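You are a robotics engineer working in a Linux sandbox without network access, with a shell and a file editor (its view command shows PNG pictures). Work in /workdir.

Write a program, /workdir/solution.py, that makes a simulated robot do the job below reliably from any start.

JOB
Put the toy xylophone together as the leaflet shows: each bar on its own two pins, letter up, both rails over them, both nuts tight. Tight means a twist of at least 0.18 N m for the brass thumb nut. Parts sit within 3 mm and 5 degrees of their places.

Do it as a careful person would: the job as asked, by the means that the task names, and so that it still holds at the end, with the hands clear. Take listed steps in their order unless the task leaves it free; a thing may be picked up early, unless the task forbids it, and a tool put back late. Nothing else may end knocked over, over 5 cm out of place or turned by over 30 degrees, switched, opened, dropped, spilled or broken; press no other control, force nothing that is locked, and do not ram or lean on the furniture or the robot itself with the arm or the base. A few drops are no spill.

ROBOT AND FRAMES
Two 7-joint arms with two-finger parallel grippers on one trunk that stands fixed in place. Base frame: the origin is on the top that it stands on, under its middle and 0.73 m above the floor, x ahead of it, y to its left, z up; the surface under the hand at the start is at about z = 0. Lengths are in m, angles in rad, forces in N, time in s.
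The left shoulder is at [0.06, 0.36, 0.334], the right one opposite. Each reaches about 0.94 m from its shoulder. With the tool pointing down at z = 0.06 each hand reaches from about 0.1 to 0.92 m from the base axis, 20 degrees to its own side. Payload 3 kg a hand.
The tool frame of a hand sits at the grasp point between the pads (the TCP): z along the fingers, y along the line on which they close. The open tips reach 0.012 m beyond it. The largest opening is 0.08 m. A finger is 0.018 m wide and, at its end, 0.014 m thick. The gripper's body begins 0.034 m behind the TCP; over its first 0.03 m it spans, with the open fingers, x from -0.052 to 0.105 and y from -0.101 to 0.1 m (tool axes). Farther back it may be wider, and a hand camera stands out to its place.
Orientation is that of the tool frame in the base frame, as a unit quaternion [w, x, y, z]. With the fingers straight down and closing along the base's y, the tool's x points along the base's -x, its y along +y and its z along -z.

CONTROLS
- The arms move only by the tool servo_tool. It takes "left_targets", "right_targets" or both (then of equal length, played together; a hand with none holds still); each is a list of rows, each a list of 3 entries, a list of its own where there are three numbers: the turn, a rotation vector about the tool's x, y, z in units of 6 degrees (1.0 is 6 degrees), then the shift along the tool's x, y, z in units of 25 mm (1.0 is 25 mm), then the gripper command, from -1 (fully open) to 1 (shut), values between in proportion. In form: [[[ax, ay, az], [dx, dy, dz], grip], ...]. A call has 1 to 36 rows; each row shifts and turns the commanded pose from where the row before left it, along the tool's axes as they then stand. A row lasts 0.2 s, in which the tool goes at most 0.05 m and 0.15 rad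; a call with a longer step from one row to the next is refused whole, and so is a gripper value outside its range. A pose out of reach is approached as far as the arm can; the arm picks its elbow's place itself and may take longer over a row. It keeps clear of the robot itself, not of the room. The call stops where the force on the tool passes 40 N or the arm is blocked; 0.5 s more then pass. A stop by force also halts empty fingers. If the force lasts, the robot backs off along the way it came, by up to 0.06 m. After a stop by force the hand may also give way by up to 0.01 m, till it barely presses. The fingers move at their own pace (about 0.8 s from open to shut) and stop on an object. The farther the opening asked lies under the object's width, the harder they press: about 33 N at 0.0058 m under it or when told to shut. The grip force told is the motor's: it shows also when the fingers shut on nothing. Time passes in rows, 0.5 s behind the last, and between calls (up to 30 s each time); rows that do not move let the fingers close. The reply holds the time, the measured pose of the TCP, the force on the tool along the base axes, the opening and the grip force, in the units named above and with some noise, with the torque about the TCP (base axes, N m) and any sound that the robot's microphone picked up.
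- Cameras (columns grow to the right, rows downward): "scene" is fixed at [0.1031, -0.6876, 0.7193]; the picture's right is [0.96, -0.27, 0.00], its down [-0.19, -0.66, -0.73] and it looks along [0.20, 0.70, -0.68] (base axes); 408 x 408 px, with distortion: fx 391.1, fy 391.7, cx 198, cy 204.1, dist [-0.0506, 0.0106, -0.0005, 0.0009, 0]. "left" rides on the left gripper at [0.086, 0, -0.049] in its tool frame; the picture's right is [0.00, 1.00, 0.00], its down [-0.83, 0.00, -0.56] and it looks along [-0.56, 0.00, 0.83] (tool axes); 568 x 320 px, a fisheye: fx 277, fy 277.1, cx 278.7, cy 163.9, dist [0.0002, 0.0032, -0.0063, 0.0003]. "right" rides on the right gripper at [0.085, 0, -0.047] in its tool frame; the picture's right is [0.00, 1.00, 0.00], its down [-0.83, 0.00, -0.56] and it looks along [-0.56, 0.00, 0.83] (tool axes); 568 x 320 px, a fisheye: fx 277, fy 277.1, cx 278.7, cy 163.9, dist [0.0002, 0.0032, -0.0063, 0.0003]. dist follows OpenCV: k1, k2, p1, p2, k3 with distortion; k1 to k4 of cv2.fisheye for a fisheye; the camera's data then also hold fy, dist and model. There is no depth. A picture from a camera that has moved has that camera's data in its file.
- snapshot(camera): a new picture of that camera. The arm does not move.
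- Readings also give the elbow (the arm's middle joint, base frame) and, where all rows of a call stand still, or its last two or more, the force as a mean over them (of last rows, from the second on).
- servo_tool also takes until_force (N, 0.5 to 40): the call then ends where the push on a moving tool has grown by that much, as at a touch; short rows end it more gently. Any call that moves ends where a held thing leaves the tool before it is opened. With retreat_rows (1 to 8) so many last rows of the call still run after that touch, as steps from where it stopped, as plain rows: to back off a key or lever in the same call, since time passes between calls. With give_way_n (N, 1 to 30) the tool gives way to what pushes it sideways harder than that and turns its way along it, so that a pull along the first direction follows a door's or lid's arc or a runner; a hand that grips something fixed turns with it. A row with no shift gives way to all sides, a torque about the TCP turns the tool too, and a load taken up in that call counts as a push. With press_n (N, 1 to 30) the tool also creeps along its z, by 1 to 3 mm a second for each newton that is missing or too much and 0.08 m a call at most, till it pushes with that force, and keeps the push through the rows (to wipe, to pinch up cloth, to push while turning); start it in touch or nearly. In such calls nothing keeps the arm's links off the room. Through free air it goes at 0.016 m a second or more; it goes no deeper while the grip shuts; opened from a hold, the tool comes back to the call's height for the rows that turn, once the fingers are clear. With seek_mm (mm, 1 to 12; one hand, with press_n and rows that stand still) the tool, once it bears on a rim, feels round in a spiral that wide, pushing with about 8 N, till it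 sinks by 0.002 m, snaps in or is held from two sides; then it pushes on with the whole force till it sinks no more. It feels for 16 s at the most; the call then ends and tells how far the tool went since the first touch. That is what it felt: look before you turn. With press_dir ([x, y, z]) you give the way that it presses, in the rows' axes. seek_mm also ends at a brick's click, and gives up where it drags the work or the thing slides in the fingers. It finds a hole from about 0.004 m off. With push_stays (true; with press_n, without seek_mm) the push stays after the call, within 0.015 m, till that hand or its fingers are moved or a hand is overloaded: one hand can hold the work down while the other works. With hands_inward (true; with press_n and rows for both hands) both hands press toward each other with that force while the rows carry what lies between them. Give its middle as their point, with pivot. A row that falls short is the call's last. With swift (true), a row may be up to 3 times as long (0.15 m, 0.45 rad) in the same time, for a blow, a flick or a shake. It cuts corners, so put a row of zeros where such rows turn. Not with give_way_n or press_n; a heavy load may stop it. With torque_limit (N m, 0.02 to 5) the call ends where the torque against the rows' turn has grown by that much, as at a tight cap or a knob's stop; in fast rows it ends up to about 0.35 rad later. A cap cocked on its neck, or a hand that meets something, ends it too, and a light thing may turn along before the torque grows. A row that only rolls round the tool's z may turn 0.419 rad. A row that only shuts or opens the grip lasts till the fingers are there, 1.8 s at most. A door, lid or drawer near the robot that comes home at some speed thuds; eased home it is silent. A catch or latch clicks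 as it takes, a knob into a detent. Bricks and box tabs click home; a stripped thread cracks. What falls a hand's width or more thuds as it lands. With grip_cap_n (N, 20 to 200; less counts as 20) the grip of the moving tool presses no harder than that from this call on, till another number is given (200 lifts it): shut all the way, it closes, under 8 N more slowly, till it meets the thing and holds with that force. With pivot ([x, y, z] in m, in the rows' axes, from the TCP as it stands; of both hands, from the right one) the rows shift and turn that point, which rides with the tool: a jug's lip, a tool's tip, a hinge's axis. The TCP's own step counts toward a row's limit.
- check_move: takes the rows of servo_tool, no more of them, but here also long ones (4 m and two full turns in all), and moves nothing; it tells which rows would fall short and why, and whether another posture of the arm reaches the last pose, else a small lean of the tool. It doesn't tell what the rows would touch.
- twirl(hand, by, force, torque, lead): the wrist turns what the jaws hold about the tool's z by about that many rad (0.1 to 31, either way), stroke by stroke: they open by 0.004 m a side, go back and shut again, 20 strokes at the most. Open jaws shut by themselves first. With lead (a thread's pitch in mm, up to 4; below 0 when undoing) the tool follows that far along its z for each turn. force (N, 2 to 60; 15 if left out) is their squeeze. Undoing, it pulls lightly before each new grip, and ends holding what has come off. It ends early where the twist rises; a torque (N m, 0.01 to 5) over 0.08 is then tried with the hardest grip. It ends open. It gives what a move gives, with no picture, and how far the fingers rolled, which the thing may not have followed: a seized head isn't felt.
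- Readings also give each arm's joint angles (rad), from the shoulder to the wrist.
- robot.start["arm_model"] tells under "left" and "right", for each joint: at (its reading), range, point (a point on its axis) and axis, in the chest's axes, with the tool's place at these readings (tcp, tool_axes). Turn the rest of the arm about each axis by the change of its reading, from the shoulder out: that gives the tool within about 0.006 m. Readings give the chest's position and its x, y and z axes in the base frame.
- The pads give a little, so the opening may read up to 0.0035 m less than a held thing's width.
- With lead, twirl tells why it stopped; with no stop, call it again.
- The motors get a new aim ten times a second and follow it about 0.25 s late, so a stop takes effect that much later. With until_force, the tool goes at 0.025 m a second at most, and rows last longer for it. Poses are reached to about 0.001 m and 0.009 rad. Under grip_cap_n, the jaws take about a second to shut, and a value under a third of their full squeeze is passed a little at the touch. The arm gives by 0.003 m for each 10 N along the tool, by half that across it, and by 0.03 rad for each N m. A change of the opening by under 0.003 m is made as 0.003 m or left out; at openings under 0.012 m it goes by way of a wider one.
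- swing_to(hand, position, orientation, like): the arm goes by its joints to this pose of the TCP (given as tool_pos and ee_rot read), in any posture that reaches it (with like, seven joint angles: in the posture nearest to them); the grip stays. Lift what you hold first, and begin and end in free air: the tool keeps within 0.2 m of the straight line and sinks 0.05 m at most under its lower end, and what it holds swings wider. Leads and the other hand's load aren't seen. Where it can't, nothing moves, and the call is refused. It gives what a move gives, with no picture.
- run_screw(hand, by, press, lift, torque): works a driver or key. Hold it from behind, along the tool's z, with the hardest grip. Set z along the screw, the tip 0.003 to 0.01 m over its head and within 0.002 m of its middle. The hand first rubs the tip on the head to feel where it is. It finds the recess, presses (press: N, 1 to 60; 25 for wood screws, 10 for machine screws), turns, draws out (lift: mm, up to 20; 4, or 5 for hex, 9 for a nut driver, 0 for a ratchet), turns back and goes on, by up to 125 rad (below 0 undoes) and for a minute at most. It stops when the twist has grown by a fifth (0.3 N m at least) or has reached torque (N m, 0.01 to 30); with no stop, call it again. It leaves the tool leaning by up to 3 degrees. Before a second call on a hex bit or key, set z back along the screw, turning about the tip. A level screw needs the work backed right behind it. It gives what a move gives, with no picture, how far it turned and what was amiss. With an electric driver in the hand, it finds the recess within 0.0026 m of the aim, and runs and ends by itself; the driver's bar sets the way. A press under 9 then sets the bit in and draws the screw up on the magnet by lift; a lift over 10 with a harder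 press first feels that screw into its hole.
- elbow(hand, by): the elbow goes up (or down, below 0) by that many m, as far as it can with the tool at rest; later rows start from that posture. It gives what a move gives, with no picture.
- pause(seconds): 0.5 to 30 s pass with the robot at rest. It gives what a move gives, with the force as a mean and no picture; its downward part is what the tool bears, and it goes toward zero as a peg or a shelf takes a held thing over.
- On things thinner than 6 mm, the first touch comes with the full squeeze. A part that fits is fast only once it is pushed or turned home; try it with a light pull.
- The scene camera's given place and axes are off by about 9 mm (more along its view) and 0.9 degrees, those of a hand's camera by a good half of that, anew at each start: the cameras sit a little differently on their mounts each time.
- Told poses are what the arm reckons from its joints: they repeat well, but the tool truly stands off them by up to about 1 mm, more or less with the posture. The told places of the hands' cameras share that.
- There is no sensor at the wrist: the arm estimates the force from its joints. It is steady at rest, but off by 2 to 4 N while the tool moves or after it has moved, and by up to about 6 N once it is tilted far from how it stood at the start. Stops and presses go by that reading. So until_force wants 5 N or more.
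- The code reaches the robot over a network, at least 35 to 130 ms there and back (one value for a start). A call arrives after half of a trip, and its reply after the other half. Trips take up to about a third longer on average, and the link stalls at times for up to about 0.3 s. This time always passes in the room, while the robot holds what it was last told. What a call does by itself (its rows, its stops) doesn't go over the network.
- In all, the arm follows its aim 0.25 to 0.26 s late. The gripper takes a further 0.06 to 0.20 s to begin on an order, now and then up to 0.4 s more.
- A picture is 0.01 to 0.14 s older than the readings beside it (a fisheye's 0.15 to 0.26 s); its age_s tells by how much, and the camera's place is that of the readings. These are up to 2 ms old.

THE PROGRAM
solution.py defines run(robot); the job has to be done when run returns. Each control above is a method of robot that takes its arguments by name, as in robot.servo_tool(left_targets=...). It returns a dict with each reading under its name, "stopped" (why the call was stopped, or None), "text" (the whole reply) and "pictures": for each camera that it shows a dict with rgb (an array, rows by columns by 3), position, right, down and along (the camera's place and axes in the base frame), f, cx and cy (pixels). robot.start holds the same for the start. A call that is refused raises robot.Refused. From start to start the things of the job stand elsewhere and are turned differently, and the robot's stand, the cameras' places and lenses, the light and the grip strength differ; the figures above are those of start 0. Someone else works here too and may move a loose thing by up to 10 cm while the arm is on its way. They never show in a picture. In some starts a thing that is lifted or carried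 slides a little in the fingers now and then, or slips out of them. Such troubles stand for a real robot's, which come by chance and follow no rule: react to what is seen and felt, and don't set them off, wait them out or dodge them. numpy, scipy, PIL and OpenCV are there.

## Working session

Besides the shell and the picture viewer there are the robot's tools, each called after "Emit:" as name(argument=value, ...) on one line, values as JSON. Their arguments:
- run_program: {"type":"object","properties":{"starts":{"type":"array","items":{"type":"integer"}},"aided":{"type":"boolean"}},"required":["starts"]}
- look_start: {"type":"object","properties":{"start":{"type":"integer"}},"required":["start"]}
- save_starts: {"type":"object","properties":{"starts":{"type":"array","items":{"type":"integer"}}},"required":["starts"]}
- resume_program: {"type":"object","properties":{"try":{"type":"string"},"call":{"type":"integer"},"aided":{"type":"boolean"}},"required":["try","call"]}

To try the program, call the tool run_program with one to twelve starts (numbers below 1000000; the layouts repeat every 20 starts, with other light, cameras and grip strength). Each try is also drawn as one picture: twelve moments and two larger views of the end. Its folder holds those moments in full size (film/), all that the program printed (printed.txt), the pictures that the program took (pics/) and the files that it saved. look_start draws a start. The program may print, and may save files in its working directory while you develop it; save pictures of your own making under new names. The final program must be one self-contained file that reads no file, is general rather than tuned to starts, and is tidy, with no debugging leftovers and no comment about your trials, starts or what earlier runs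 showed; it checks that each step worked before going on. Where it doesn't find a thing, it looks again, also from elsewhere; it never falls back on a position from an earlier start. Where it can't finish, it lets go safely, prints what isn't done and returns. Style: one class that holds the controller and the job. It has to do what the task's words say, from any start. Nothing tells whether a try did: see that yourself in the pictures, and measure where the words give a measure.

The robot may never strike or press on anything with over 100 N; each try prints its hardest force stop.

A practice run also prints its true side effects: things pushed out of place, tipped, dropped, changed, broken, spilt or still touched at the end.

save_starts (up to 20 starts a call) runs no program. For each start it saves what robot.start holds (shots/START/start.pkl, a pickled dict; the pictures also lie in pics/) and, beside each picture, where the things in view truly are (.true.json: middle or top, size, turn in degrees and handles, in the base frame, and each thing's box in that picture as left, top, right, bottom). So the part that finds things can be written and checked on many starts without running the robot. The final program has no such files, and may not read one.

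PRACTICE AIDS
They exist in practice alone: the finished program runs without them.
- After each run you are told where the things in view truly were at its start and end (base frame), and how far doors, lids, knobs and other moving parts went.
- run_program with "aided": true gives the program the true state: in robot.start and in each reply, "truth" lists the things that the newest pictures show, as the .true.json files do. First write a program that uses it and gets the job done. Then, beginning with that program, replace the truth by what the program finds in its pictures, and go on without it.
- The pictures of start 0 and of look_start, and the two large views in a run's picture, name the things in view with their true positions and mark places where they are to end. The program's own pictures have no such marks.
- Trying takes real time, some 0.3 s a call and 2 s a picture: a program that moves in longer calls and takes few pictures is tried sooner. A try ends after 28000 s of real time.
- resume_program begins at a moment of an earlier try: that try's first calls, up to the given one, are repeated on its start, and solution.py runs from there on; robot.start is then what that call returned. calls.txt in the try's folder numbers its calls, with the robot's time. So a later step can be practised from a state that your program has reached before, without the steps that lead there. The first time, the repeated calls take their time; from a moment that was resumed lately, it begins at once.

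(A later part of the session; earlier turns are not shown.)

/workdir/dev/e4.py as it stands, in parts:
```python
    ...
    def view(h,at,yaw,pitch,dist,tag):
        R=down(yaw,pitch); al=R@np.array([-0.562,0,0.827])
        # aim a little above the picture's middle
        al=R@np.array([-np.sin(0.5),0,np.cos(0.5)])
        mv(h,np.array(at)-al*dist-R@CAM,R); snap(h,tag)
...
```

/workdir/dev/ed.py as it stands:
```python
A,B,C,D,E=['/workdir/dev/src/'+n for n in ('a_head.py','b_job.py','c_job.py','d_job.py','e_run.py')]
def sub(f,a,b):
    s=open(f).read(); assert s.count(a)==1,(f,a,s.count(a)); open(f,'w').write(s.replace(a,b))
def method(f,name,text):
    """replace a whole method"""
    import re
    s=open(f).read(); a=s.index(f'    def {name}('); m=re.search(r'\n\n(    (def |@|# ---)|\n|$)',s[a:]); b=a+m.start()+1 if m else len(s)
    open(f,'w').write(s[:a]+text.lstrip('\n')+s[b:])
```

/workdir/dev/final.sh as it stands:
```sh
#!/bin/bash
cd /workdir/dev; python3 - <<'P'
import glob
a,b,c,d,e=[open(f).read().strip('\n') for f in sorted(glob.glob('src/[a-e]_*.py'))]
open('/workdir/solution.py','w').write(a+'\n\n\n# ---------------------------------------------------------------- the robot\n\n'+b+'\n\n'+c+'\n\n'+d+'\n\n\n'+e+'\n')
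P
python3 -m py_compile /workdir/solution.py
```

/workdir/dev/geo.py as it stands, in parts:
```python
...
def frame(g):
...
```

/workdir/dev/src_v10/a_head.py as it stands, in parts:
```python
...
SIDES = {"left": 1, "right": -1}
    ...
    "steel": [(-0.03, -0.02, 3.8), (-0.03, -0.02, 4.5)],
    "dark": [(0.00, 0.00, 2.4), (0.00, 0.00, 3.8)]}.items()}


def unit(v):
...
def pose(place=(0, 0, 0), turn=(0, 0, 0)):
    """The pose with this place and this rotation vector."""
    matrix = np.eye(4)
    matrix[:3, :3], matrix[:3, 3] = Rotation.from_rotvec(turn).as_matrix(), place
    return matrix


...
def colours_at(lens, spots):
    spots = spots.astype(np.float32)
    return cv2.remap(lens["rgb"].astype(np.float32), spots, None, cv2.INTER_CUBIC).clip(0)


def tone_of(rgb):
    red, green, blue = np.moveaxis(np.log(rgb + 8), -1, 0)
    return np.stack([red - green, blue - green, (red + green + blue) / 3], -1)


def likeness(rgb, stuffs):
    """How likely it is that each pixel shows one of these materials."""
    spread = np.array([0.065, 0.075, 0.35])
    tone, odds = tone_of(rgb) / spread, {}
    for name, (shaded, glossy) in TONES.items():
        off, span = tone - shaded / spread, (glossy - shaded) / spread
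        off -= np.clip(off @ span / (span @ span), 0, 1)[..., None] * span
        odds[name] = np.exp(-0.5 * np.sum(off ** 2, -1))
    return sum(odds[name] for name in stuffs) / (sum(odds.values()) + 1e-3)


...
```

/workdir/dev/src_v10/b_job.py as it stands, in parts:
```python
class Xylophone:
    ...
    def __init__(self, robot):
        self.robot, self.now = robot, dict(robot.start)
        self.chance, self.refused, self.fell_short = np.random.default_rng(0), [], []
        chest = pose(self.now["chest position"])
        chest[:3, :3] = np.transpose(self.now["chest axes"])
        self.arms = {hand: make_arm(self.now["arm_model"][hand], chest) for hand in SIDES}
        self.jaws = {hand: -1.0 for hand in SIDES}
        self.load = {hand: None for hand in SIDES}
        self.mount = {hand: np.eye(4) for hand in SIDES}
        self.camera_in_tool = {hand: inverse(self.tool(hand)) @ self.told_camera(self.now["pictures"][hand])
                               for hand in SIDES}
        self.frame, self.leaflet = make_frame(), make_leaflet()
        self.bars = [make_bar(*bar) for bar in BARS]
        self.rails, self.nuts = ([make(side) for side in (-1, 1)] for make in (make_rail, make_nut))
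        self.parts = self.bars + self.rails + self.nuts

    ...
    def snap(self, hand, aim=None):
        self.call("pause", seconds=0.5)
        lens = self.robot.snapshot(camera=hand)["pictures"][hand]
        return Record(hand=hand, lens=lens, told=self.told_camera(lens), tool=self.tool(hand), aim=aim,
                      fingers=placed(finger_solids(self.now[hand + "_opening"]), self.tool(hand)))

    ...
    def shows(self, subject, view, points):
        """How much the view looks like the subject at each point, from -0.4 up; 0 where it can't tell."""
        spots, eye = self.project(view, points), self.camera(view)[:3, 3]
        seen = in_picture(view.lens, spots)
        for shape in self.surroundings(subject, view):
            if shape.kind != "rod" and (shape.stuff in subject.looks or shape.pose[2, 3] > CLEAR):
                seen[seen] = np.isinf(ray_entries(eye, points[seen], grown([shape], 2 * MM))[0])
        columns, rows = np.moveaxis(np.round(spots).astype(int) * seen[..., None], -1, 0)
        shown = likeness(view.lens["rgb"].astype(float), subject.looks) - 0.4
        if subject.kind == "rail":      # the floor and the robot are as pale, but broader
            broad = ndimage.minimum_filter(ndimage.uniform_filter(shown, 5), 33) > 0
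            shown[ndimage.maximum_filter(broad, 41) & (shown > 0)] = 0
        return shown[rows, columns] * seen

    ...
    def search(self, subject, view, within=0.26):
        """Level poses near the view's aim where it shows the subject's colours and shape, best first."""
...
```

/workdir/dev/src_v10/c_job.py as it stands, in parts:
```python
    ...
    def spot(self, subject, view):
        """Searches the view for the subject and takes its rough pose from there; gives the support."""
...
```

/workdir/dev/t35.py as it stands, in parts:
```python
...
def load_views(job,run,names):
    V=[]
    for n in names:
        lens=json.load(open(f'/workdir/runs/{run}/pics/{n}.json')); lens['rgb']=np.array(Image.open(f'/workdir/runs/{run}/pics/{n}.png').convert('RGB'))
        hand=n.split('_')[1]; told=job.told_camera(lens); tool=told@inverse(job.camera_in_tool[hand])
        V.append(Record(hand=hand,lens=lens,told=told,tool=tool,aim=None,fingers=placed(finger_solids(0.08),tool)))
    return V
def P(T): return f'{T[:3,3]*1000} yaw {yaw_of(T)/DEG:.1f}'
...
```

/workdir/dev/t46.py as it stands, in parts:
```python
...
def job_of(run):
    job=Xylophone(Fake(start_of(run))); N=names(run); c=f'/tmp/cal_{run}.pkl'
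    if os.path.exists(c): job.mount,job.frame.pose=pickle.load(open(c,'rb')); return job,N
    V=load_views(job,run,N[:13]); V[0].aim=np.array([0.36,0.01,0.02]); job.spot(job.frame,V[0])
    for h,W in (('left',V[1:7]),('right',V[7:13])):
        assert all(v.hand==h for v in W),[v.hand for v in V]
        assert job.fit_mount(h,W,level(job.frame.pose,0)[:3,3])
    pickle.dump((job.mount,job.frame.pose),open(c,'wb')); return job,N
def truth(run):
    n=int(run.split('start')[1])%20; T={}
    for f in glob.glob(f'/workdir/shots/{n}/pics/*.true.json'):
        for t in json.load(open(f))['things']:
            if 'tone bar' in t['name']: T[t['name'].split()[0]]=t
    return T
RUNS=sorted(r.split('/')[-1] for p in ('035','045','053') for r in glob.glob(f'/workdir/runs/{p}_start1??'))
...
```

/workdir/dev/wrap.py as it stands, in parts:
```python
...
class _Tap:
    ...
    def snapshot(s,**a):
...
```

View /tmp/a.png

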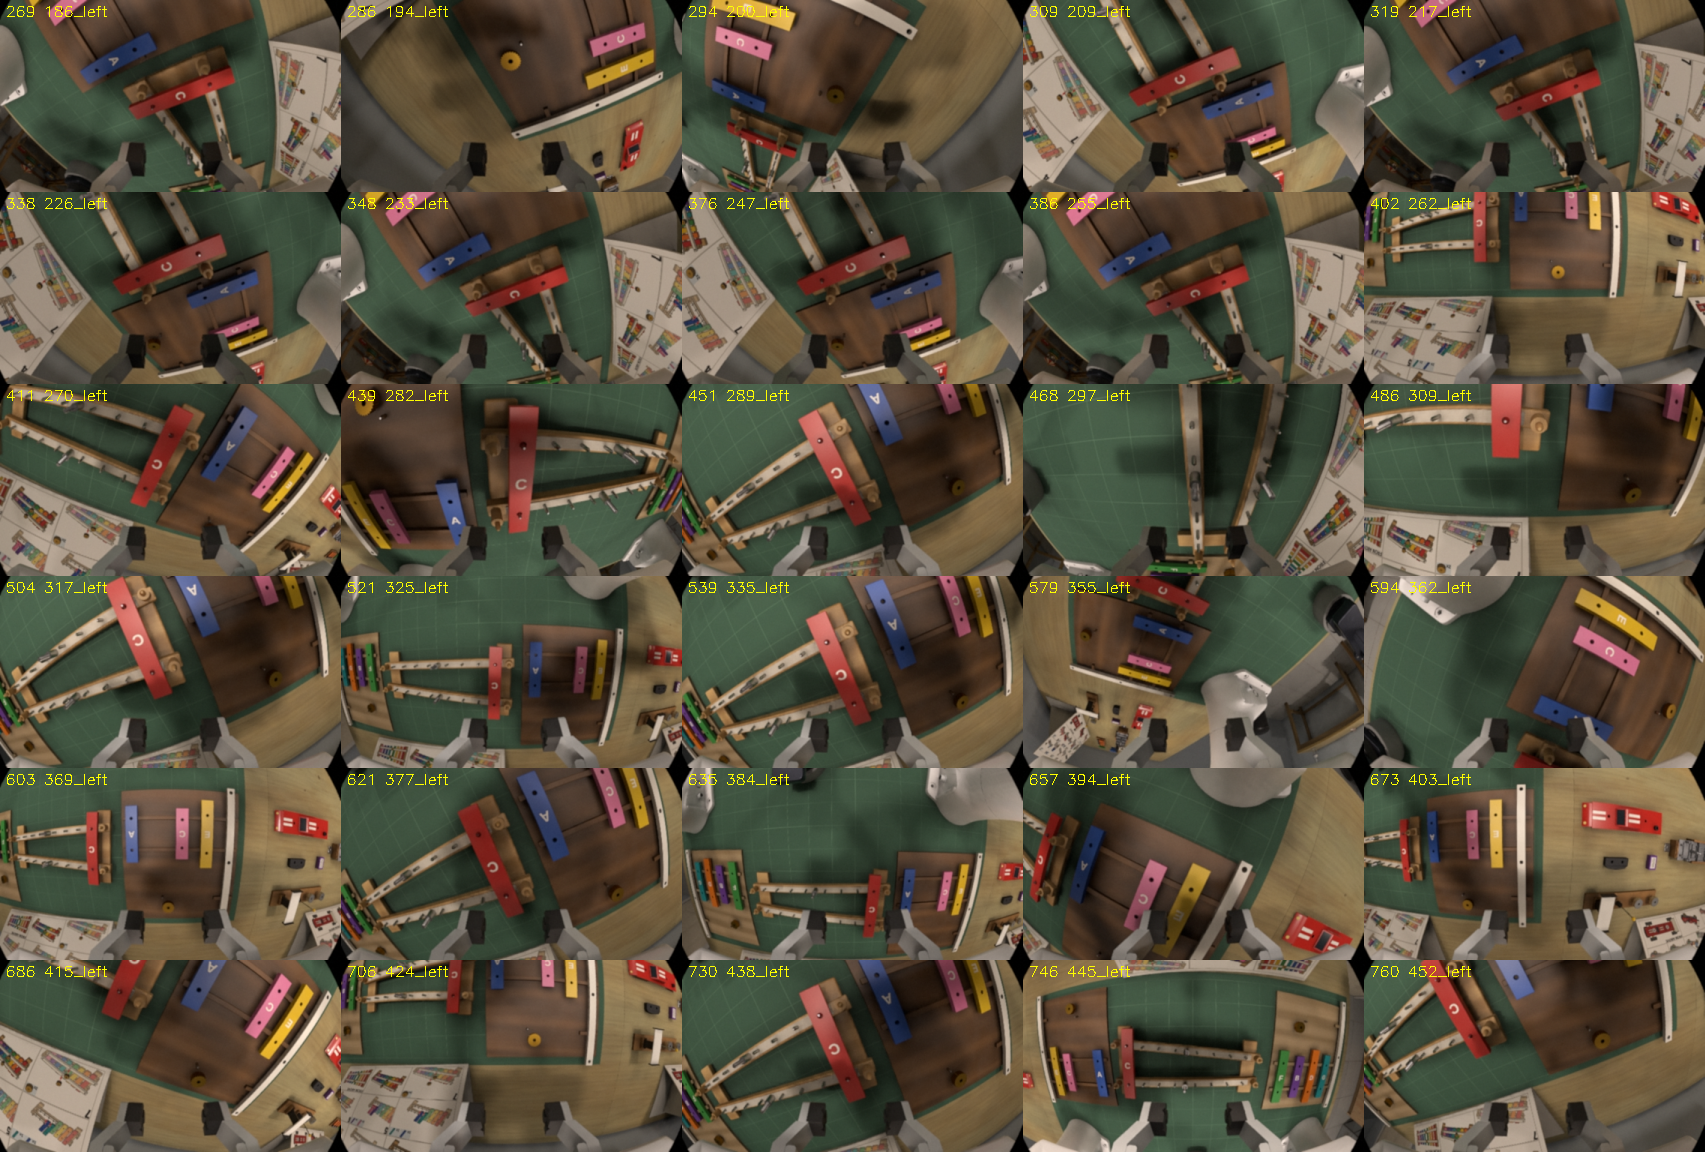

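```bash
cd /workdir/dev; cat > /tmp/p.py <<'EOF'
import sys; sys.path.insert(0,'/workdir/dev')
from ed import *
sub(A,'''    "dark": [(0.00, 0.00, 2.4), (0.00, 0.00, 3.8)]}.items()}
''','''    "dark": [(0.00, 0.00, 2.4), (0.00, 0.00, 3.8)]}.items()}
MAT_HUE = np.array([-0.31, -0.19])      # the mat's usual log R/G and log B/G, to which the cameras are balanced
''')
sub(A,'''def likeness(rgb, stuffs):''','''def balance(rgb):
    """The gains that take out a camera's colour cast, from a picture in which the mat is the least red large area."""
    tones = tone_of(rgb.astype(float))
    hues = tones[tones[..., 2] > 3.4, :2]
    mat = np.median(hues[hues[:, 0] <= np.percentile(hues[:, 0], 20)], 0)
    for _ in range(3):
        mat = np.median(hues[np.linalg.norm(hues - mat, axis=1) < 0.12], 0)
    logs = np.insert(MAT_HUE - mat, 1, 0)
    return np.exp(logs - logs.mean())


def likeness(rgb, stuffs):''')
sub(B,'''        lens = self.robot.snapshot(camera=hand)["pictures"][hand]
''','''        lens = dict(self.robot.snapshot(camera=hand)["pictures"][hand])
        if hand not in self.gains:
            self.gains[hand] = balance(lens["rgb"])
        lens["rgb"] = np.minimum(lens["rgb"] * self.gains[hand], 255 * self.gains[hand].min()).astype(np.float32)
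''')
sub(B,'''        self.mount = {hand: np.eye(4) for hand in SIDES}
''','''        self.mount, self.gains = {hand: np.eye(4) for hand in SIDES}, {}
''')
sub(B,'''likeness(view.lens["rgb"].astype(float), subject.looks)''','''likeness(view.lens["rgb"], subject.looks)''')
sub(A,'''cv2.remap(lens["rgb"].astype(np.float32), spots''','''cv2.remap(lens["rgb"], spots''')
EOF
python3 /tmp/p.py; awk 'length>120{print FILENAME": "FNR": "length}' src/*.py; grep -n '"rgb"' src/*.py
cat > t50.py <<'EOF'
from t46 import *
def views(job,run,N,names_):
    V=load_views(job,run,names_)
    for v in V:
        if v.hand not in job.gains: job.gains[v.hand]=balance(load_views(job,run,[[x for x in N if v.hand in x][0]])[0].lens['rgb'])
        g=job.gains[v.hand]; v.lens['rgb']=np.minimum(v.lens['rgb']*g,255*g.min()).astype(np.float32)
    return V
def surv(run):
    job,N=job_of(run); V=views(job,run,N,N[14:16]); T=truth(run); out=[]; lo,hi=1,0
    for v,side in zip(V,(1,-1)):
        v.aim=np.array([0.35,side*0.3,0.02]); names_=set()
        for p in job.bars+job.rails:
            if p.pose is None and p.name not in names_:
                s=job.spot(p,v); c=p.name.split()[0]
                good=c=='keeper' or p.pose is not None and c in T and np.linalg.norm(p.pose[:2,3]-T[c]['centre'][:2])<0.012
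                here=c=='keeper' or (c in('blue','red','pink','yellow'))==(side>0)
                if (s>0.75)!=here or (here and not good and c in T): out.append(f'{c}@{side} {s:.2f} {None if p.pose is None else P(p.pose)}')
                if here: lo=min(lo,s)
                else: hi=max(hi,s)
                if s>0.75: names_.add(p.name)
                else: p.pose=None
    w=views(job,run,N,[N[0],N[13]]); w[0].aim=np.array([0.36,0.01,0.02]); w[1].aim=np.array([0.44,0.02,0]); F=job.frame.pose
    L=[P(g.pose)+f' {g.score:.2f}' for g in job.search(job.leaflet,w[1]) if g.pose[0,3]>0.4][:1]; s=job.spot(job.frame,w[0])
    return f'lo {lo:.2f} hi {hi:.2f} frame {s:.2f} {np.linalg.norm((F-job.frame.pose)[:2,3])*1000:.1f} leaf {L} {job.gains["left"]} {job.gains["right"]} {out}'
if __name__=='__main__':
    for run in [r for r in RUNS if not r.endswith('112')][int(sys.argv[1])::2]: print(run[-3:],surv(run),flush=True)
EOF
export OMP_NUM_THREADS=1 OPENBLAS_NUM_THREADS=1; time (python3 t50.py 0 > /tmp/o0 & python3 t50.py 1 > /tmp/o1; wait); cat /tmp/o0 /tmp/o1 | sort
```

```text
src/a_head.py:368:    size = np.array(lens["rgb"].shape[1::-1])
src/a_head.py:375:    return cv2.remap(lens["rgb"], spots, None, cv2.INTER_CUBIC).clip(0)
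src/b_job.py:228:            self.gains[hand] = balance(lens["rgb"])
src/b_job.py:229:        lens["rgb"] = np.minimum(lens["rgb"] * self.gains[hand], 255 * self.gains[hand].min()).astype(np.float32)
src/b_job.py:346:        shown = likeness(view.lens["rgb"], subject.looks) - 0.4
100 lo 0.90 hi 0.14 frame 0.80 1.8 leaf ['[520.   42.5   0. ] yaw 0.0 0.42'] [1.   0.99 1.01] [0.98 0.99 1.03] []
101 lo 0.89 hi 0.36 frame 0.70 1.2 leaf ['[477.5 -22.5   0. ] yaw 0.0 0.43'] [0.98 0.99 1.03] [1.   0.99 1.01] []
102 lo 0.88 hi 0.26 frame 0.72 1.1 leaf ['[520.  40.   0.] yaw 3.0 0.43'] [0.99 1.01 1.  ] [1.01 1.01 0.99] []
103 lo 0.90 hi 0.07 frame 0.75 1.1 leaf ['[507.5 -62.5   0. ] yaw 0.0 0.44'] [0.98 1.   1.02] [0.95 1.   1.05] []
104 lo 0.88 hi 0.20 frame 0.86 1.5 leaf ['[512.5 -57.5   0. ] yaw 3.0 0.40'] [0.97 1.01 1.02] [0.95 1.02 1.03] []
105 lo 0.89 hi 0.11 frame 0.75 1.5 leaf ['[505.  10.   0.] yaw 0.0 0.49'] [1.02 1.   0.99] [0.99 1.   1.01] []
106 lo 0.89 hi 0.14 frame 0.84 1.5 leaf ['[507.5  15.    0. ] yaw 0.0 0.49'] [1.03 1.   0.97] [1.03 0.99 0.98] []
107 lo 0.90 hi 0.13 frame 0.78 0.8 leaf ['[520.  55.   0.] yaw 0.0 0.43'] [0.99 0.98 1.03] [0.97 1.   1.03] []
108 lo 0.91 hi 0.17 frame 0.75 1.4 leaf ['[507.5  -0.    0. ] yaw 0.0 0.48'] [1.04 1.   0.96] [1.05 1.01 0.94] []
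109 lo 0.91 hi 0.15 frame 0.74 1.6 leaf ['[520.   27.5   0. ] yaw 3.0 0.41'] [0.98 1.   1.02] [1.01 1.   1.  ] []
110 lo 0.88 hi 0.15 frame 0.83 0.7 leaf ['[527.5  20.    0. ] yaw 0.0 0.46'] [1.05 1.   0.96] [0.92 1.02 1.06] []
111 lo 0.88 hi 0.15 frame 0.79 0.5 leaf ['[510.    7.5   0. ] yaw 0.0 0.41'] [0.96 1.01 1.03] [1.04 1.01 0.96] []
113 lo 0.88 hi 0.14 frame 0.80 0.8 leaf ['[515.  35.   0.] yaw 0.0 0.40'] [0.98 1.01 1.02] [0.98 1.   1.02] []
114 lo 0.92 hi 0.07 frame 0.75 1.9 leaf ['[527.5   2.5   0. ] yaw 0.0 0.47'] [0.96 1.   1.04] [0.99 1.   1.01] []
115 lo 0.90 hi 0.15 frame 0.77 1.6 leaf ['[515.   37.5   0. ] yaw 0.0 0.39'] [1.02 0.99 0.99] [1.03 0.99 0.98] []
116 lo 0.90 hi 0.10 frame 0.73 0.7 leaf ['[525.   -7.5   0. ] yaw 0.0 0.51'] [1.05 0.99 0.97] [1.   0.99 1.02] []
117 lo 0.90 hi 0.15 frame 0.79 0.5 leaf ['[525. -20.   0.] yaw 3.0 0.41'] [1.04 1.01 0.96] [1.   1.01 0.99] []
118 lo 0.91 hi 0.12 frame 0.72 0.5 leaf ['[522.5 -20.    0. ] yaw -3.0 0.46'] [1.04 1.   0.96] [1.01 1.   0.99] []
119 lo 0.89 hi 0.15 frame 0.71 1.5 leaf ['[522.5 -12.5   0. ] yaw 0.0 0.41'] [0.97 0.99 1.04] [0.99 0.99 1.02] []
120 lo 0.89 hi 0.12 frame 0.78 1.0 leaf ['[520.  45.   0.] yaw 0.0 0.41'] [0.97 1.   1.03] [0.95 1.   1.05] []
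121 lo 0.90 hi 0.22 frame 0.69 0.7 leaf ['[477.5 -25.    0. ] yaw 0.0 0.44'] [1.03 1.01 0.96] [1.01 1.   0.98] []
122 lo 0.90 hi 0.12 frame 0.72 2.0 leaf ['[517.5  40.    0. ] yaw 3.0 0.42'] [0.94 1.01 1.05] [1. 1. 1.] []
123 lo 0.91 hi 0.12 frame 0.77 1.1 leaf ['[510.  -62.5   0. ] yaw 0.0 0.44'] [0.98 1.   1.02] [1. 1. 1.] []
124 lo 0.81 hi 0.13 frame 0.80 0.5 leaf ['[512.5 -57.5   0. ] yaw 3.0 0.43'] [0.94 1.01 1.06] [0.96 1.   1.04] []
125 lo 0.88 hi 0.14 frame 0.75 0.7 leaf ['[507.5  10.    0. ] yaw 0.0 0.48'] [1.01 1.   0.99] [1. 1. 1.] []
126 lo 0.90 hi 0.17 frame 0.85 1.3 leaf ['[507.5  17.5   0. ] yaw 0.0 0.49'] [1.   1.01 1.  ] [1.04 0.99 0.97] []
127 lo 0.89 hi 0.08 frame 0.81 1.0 leaf ['[520.  55.   0.] yaw 0.0 0.43'] [0.97 0.99 1.03] [0.97 1.   1.03] []
128 lo 0.90 hi 0.25 frame 0.73 1.3 leaf ['[510.    2.5   0. ] yaw 0.0 0.48'] [1.15 0.99 0.88] [1.15 1.   0.87] []
129 lo 0.90 hi 0.21 frame 0.72 1.3 leaf ['[520.   27.5   0. ] yaw 3.0 0.44'] [0.99 1.   1.01] [0.97 1.01 1.02] []
132 lo 0.87 hi 0.30 frame 0.78 1.0 leaf ['[457.5 -40.    0. ] yaw 0.0 0.50'] [1.   1.01 0.99] [0.96 1.   1.04] []
real	2m13.669s
user	4m17.081s
sys	0m4.441s
```

```bash
cd /workdir/dev; ./final.sh; cp ../solution.py final_v11.py; rm -rf src_v11; cp -r src src_v11; diff final_v10.py final_v11.py
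```

```text
59a60
> MAT_HUE = np.array([-0.31, -0.19])      # the mat's usual log R/G and log B/G, to which the cameras are balanced
374c375
<     return cv2.remap(lens["rgb"].astype(np.float32), spots, None, cv2.INTER_CUBIC).clip(0)
---
>     return cv2.remap(lens["rgb"], spots, None, cv2.INTER_CUBIC).clip(0)
381a383,393
> def balance(rgb):
>     """The gains that take out a camera's colour cast, from a picture in which the mat is the least red large area."""
>     tones = tone_of(rgb.astype(float))
>     hues = tones[tones[..., 2] > 3.4, :2]
>     mat = np.median(hues[hues[:, 0] <= np.percentile(hues[:, 0], 20)], 0)
>     for _ in range(3):
>         mat = np.median(hues[np.linalg.norm(hues - mat, axis=1) < 0.12], 0)
>     logs = np.insert(MAT_HUE - mat, 1, 0)
>     return np.exp(logs - logs.mean())
> 
> 
556c568
<         self.mount = {hand: np.eye(4) for hand in SIDES}
---
>         self.mount, self.gains = {hand: np.eye(4) for hand in SIDES}, {}
770c782,785
<         lens = self.robot.snapshot(camera=hand)["pictures"][hand]
---
>         lens = dict(self.robot.snapshot(camera=hand)["pictures"][hand])
>         if hand not in self.gains:
>             self.gains[hand] = balance(lens["rgb"])
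>         lens["rgb"] = np.minimum(lens["rgb"] * self.gains[hand], 255 * self.gains[hand].min()).astype(np.float32)
887c902
<         shown = likeness(view.lens["rgb"].astype(float), subject.looks) - 0.4
---
>         shown = likeness(view.lens["rgb"], subject.looks) - 0.4
```

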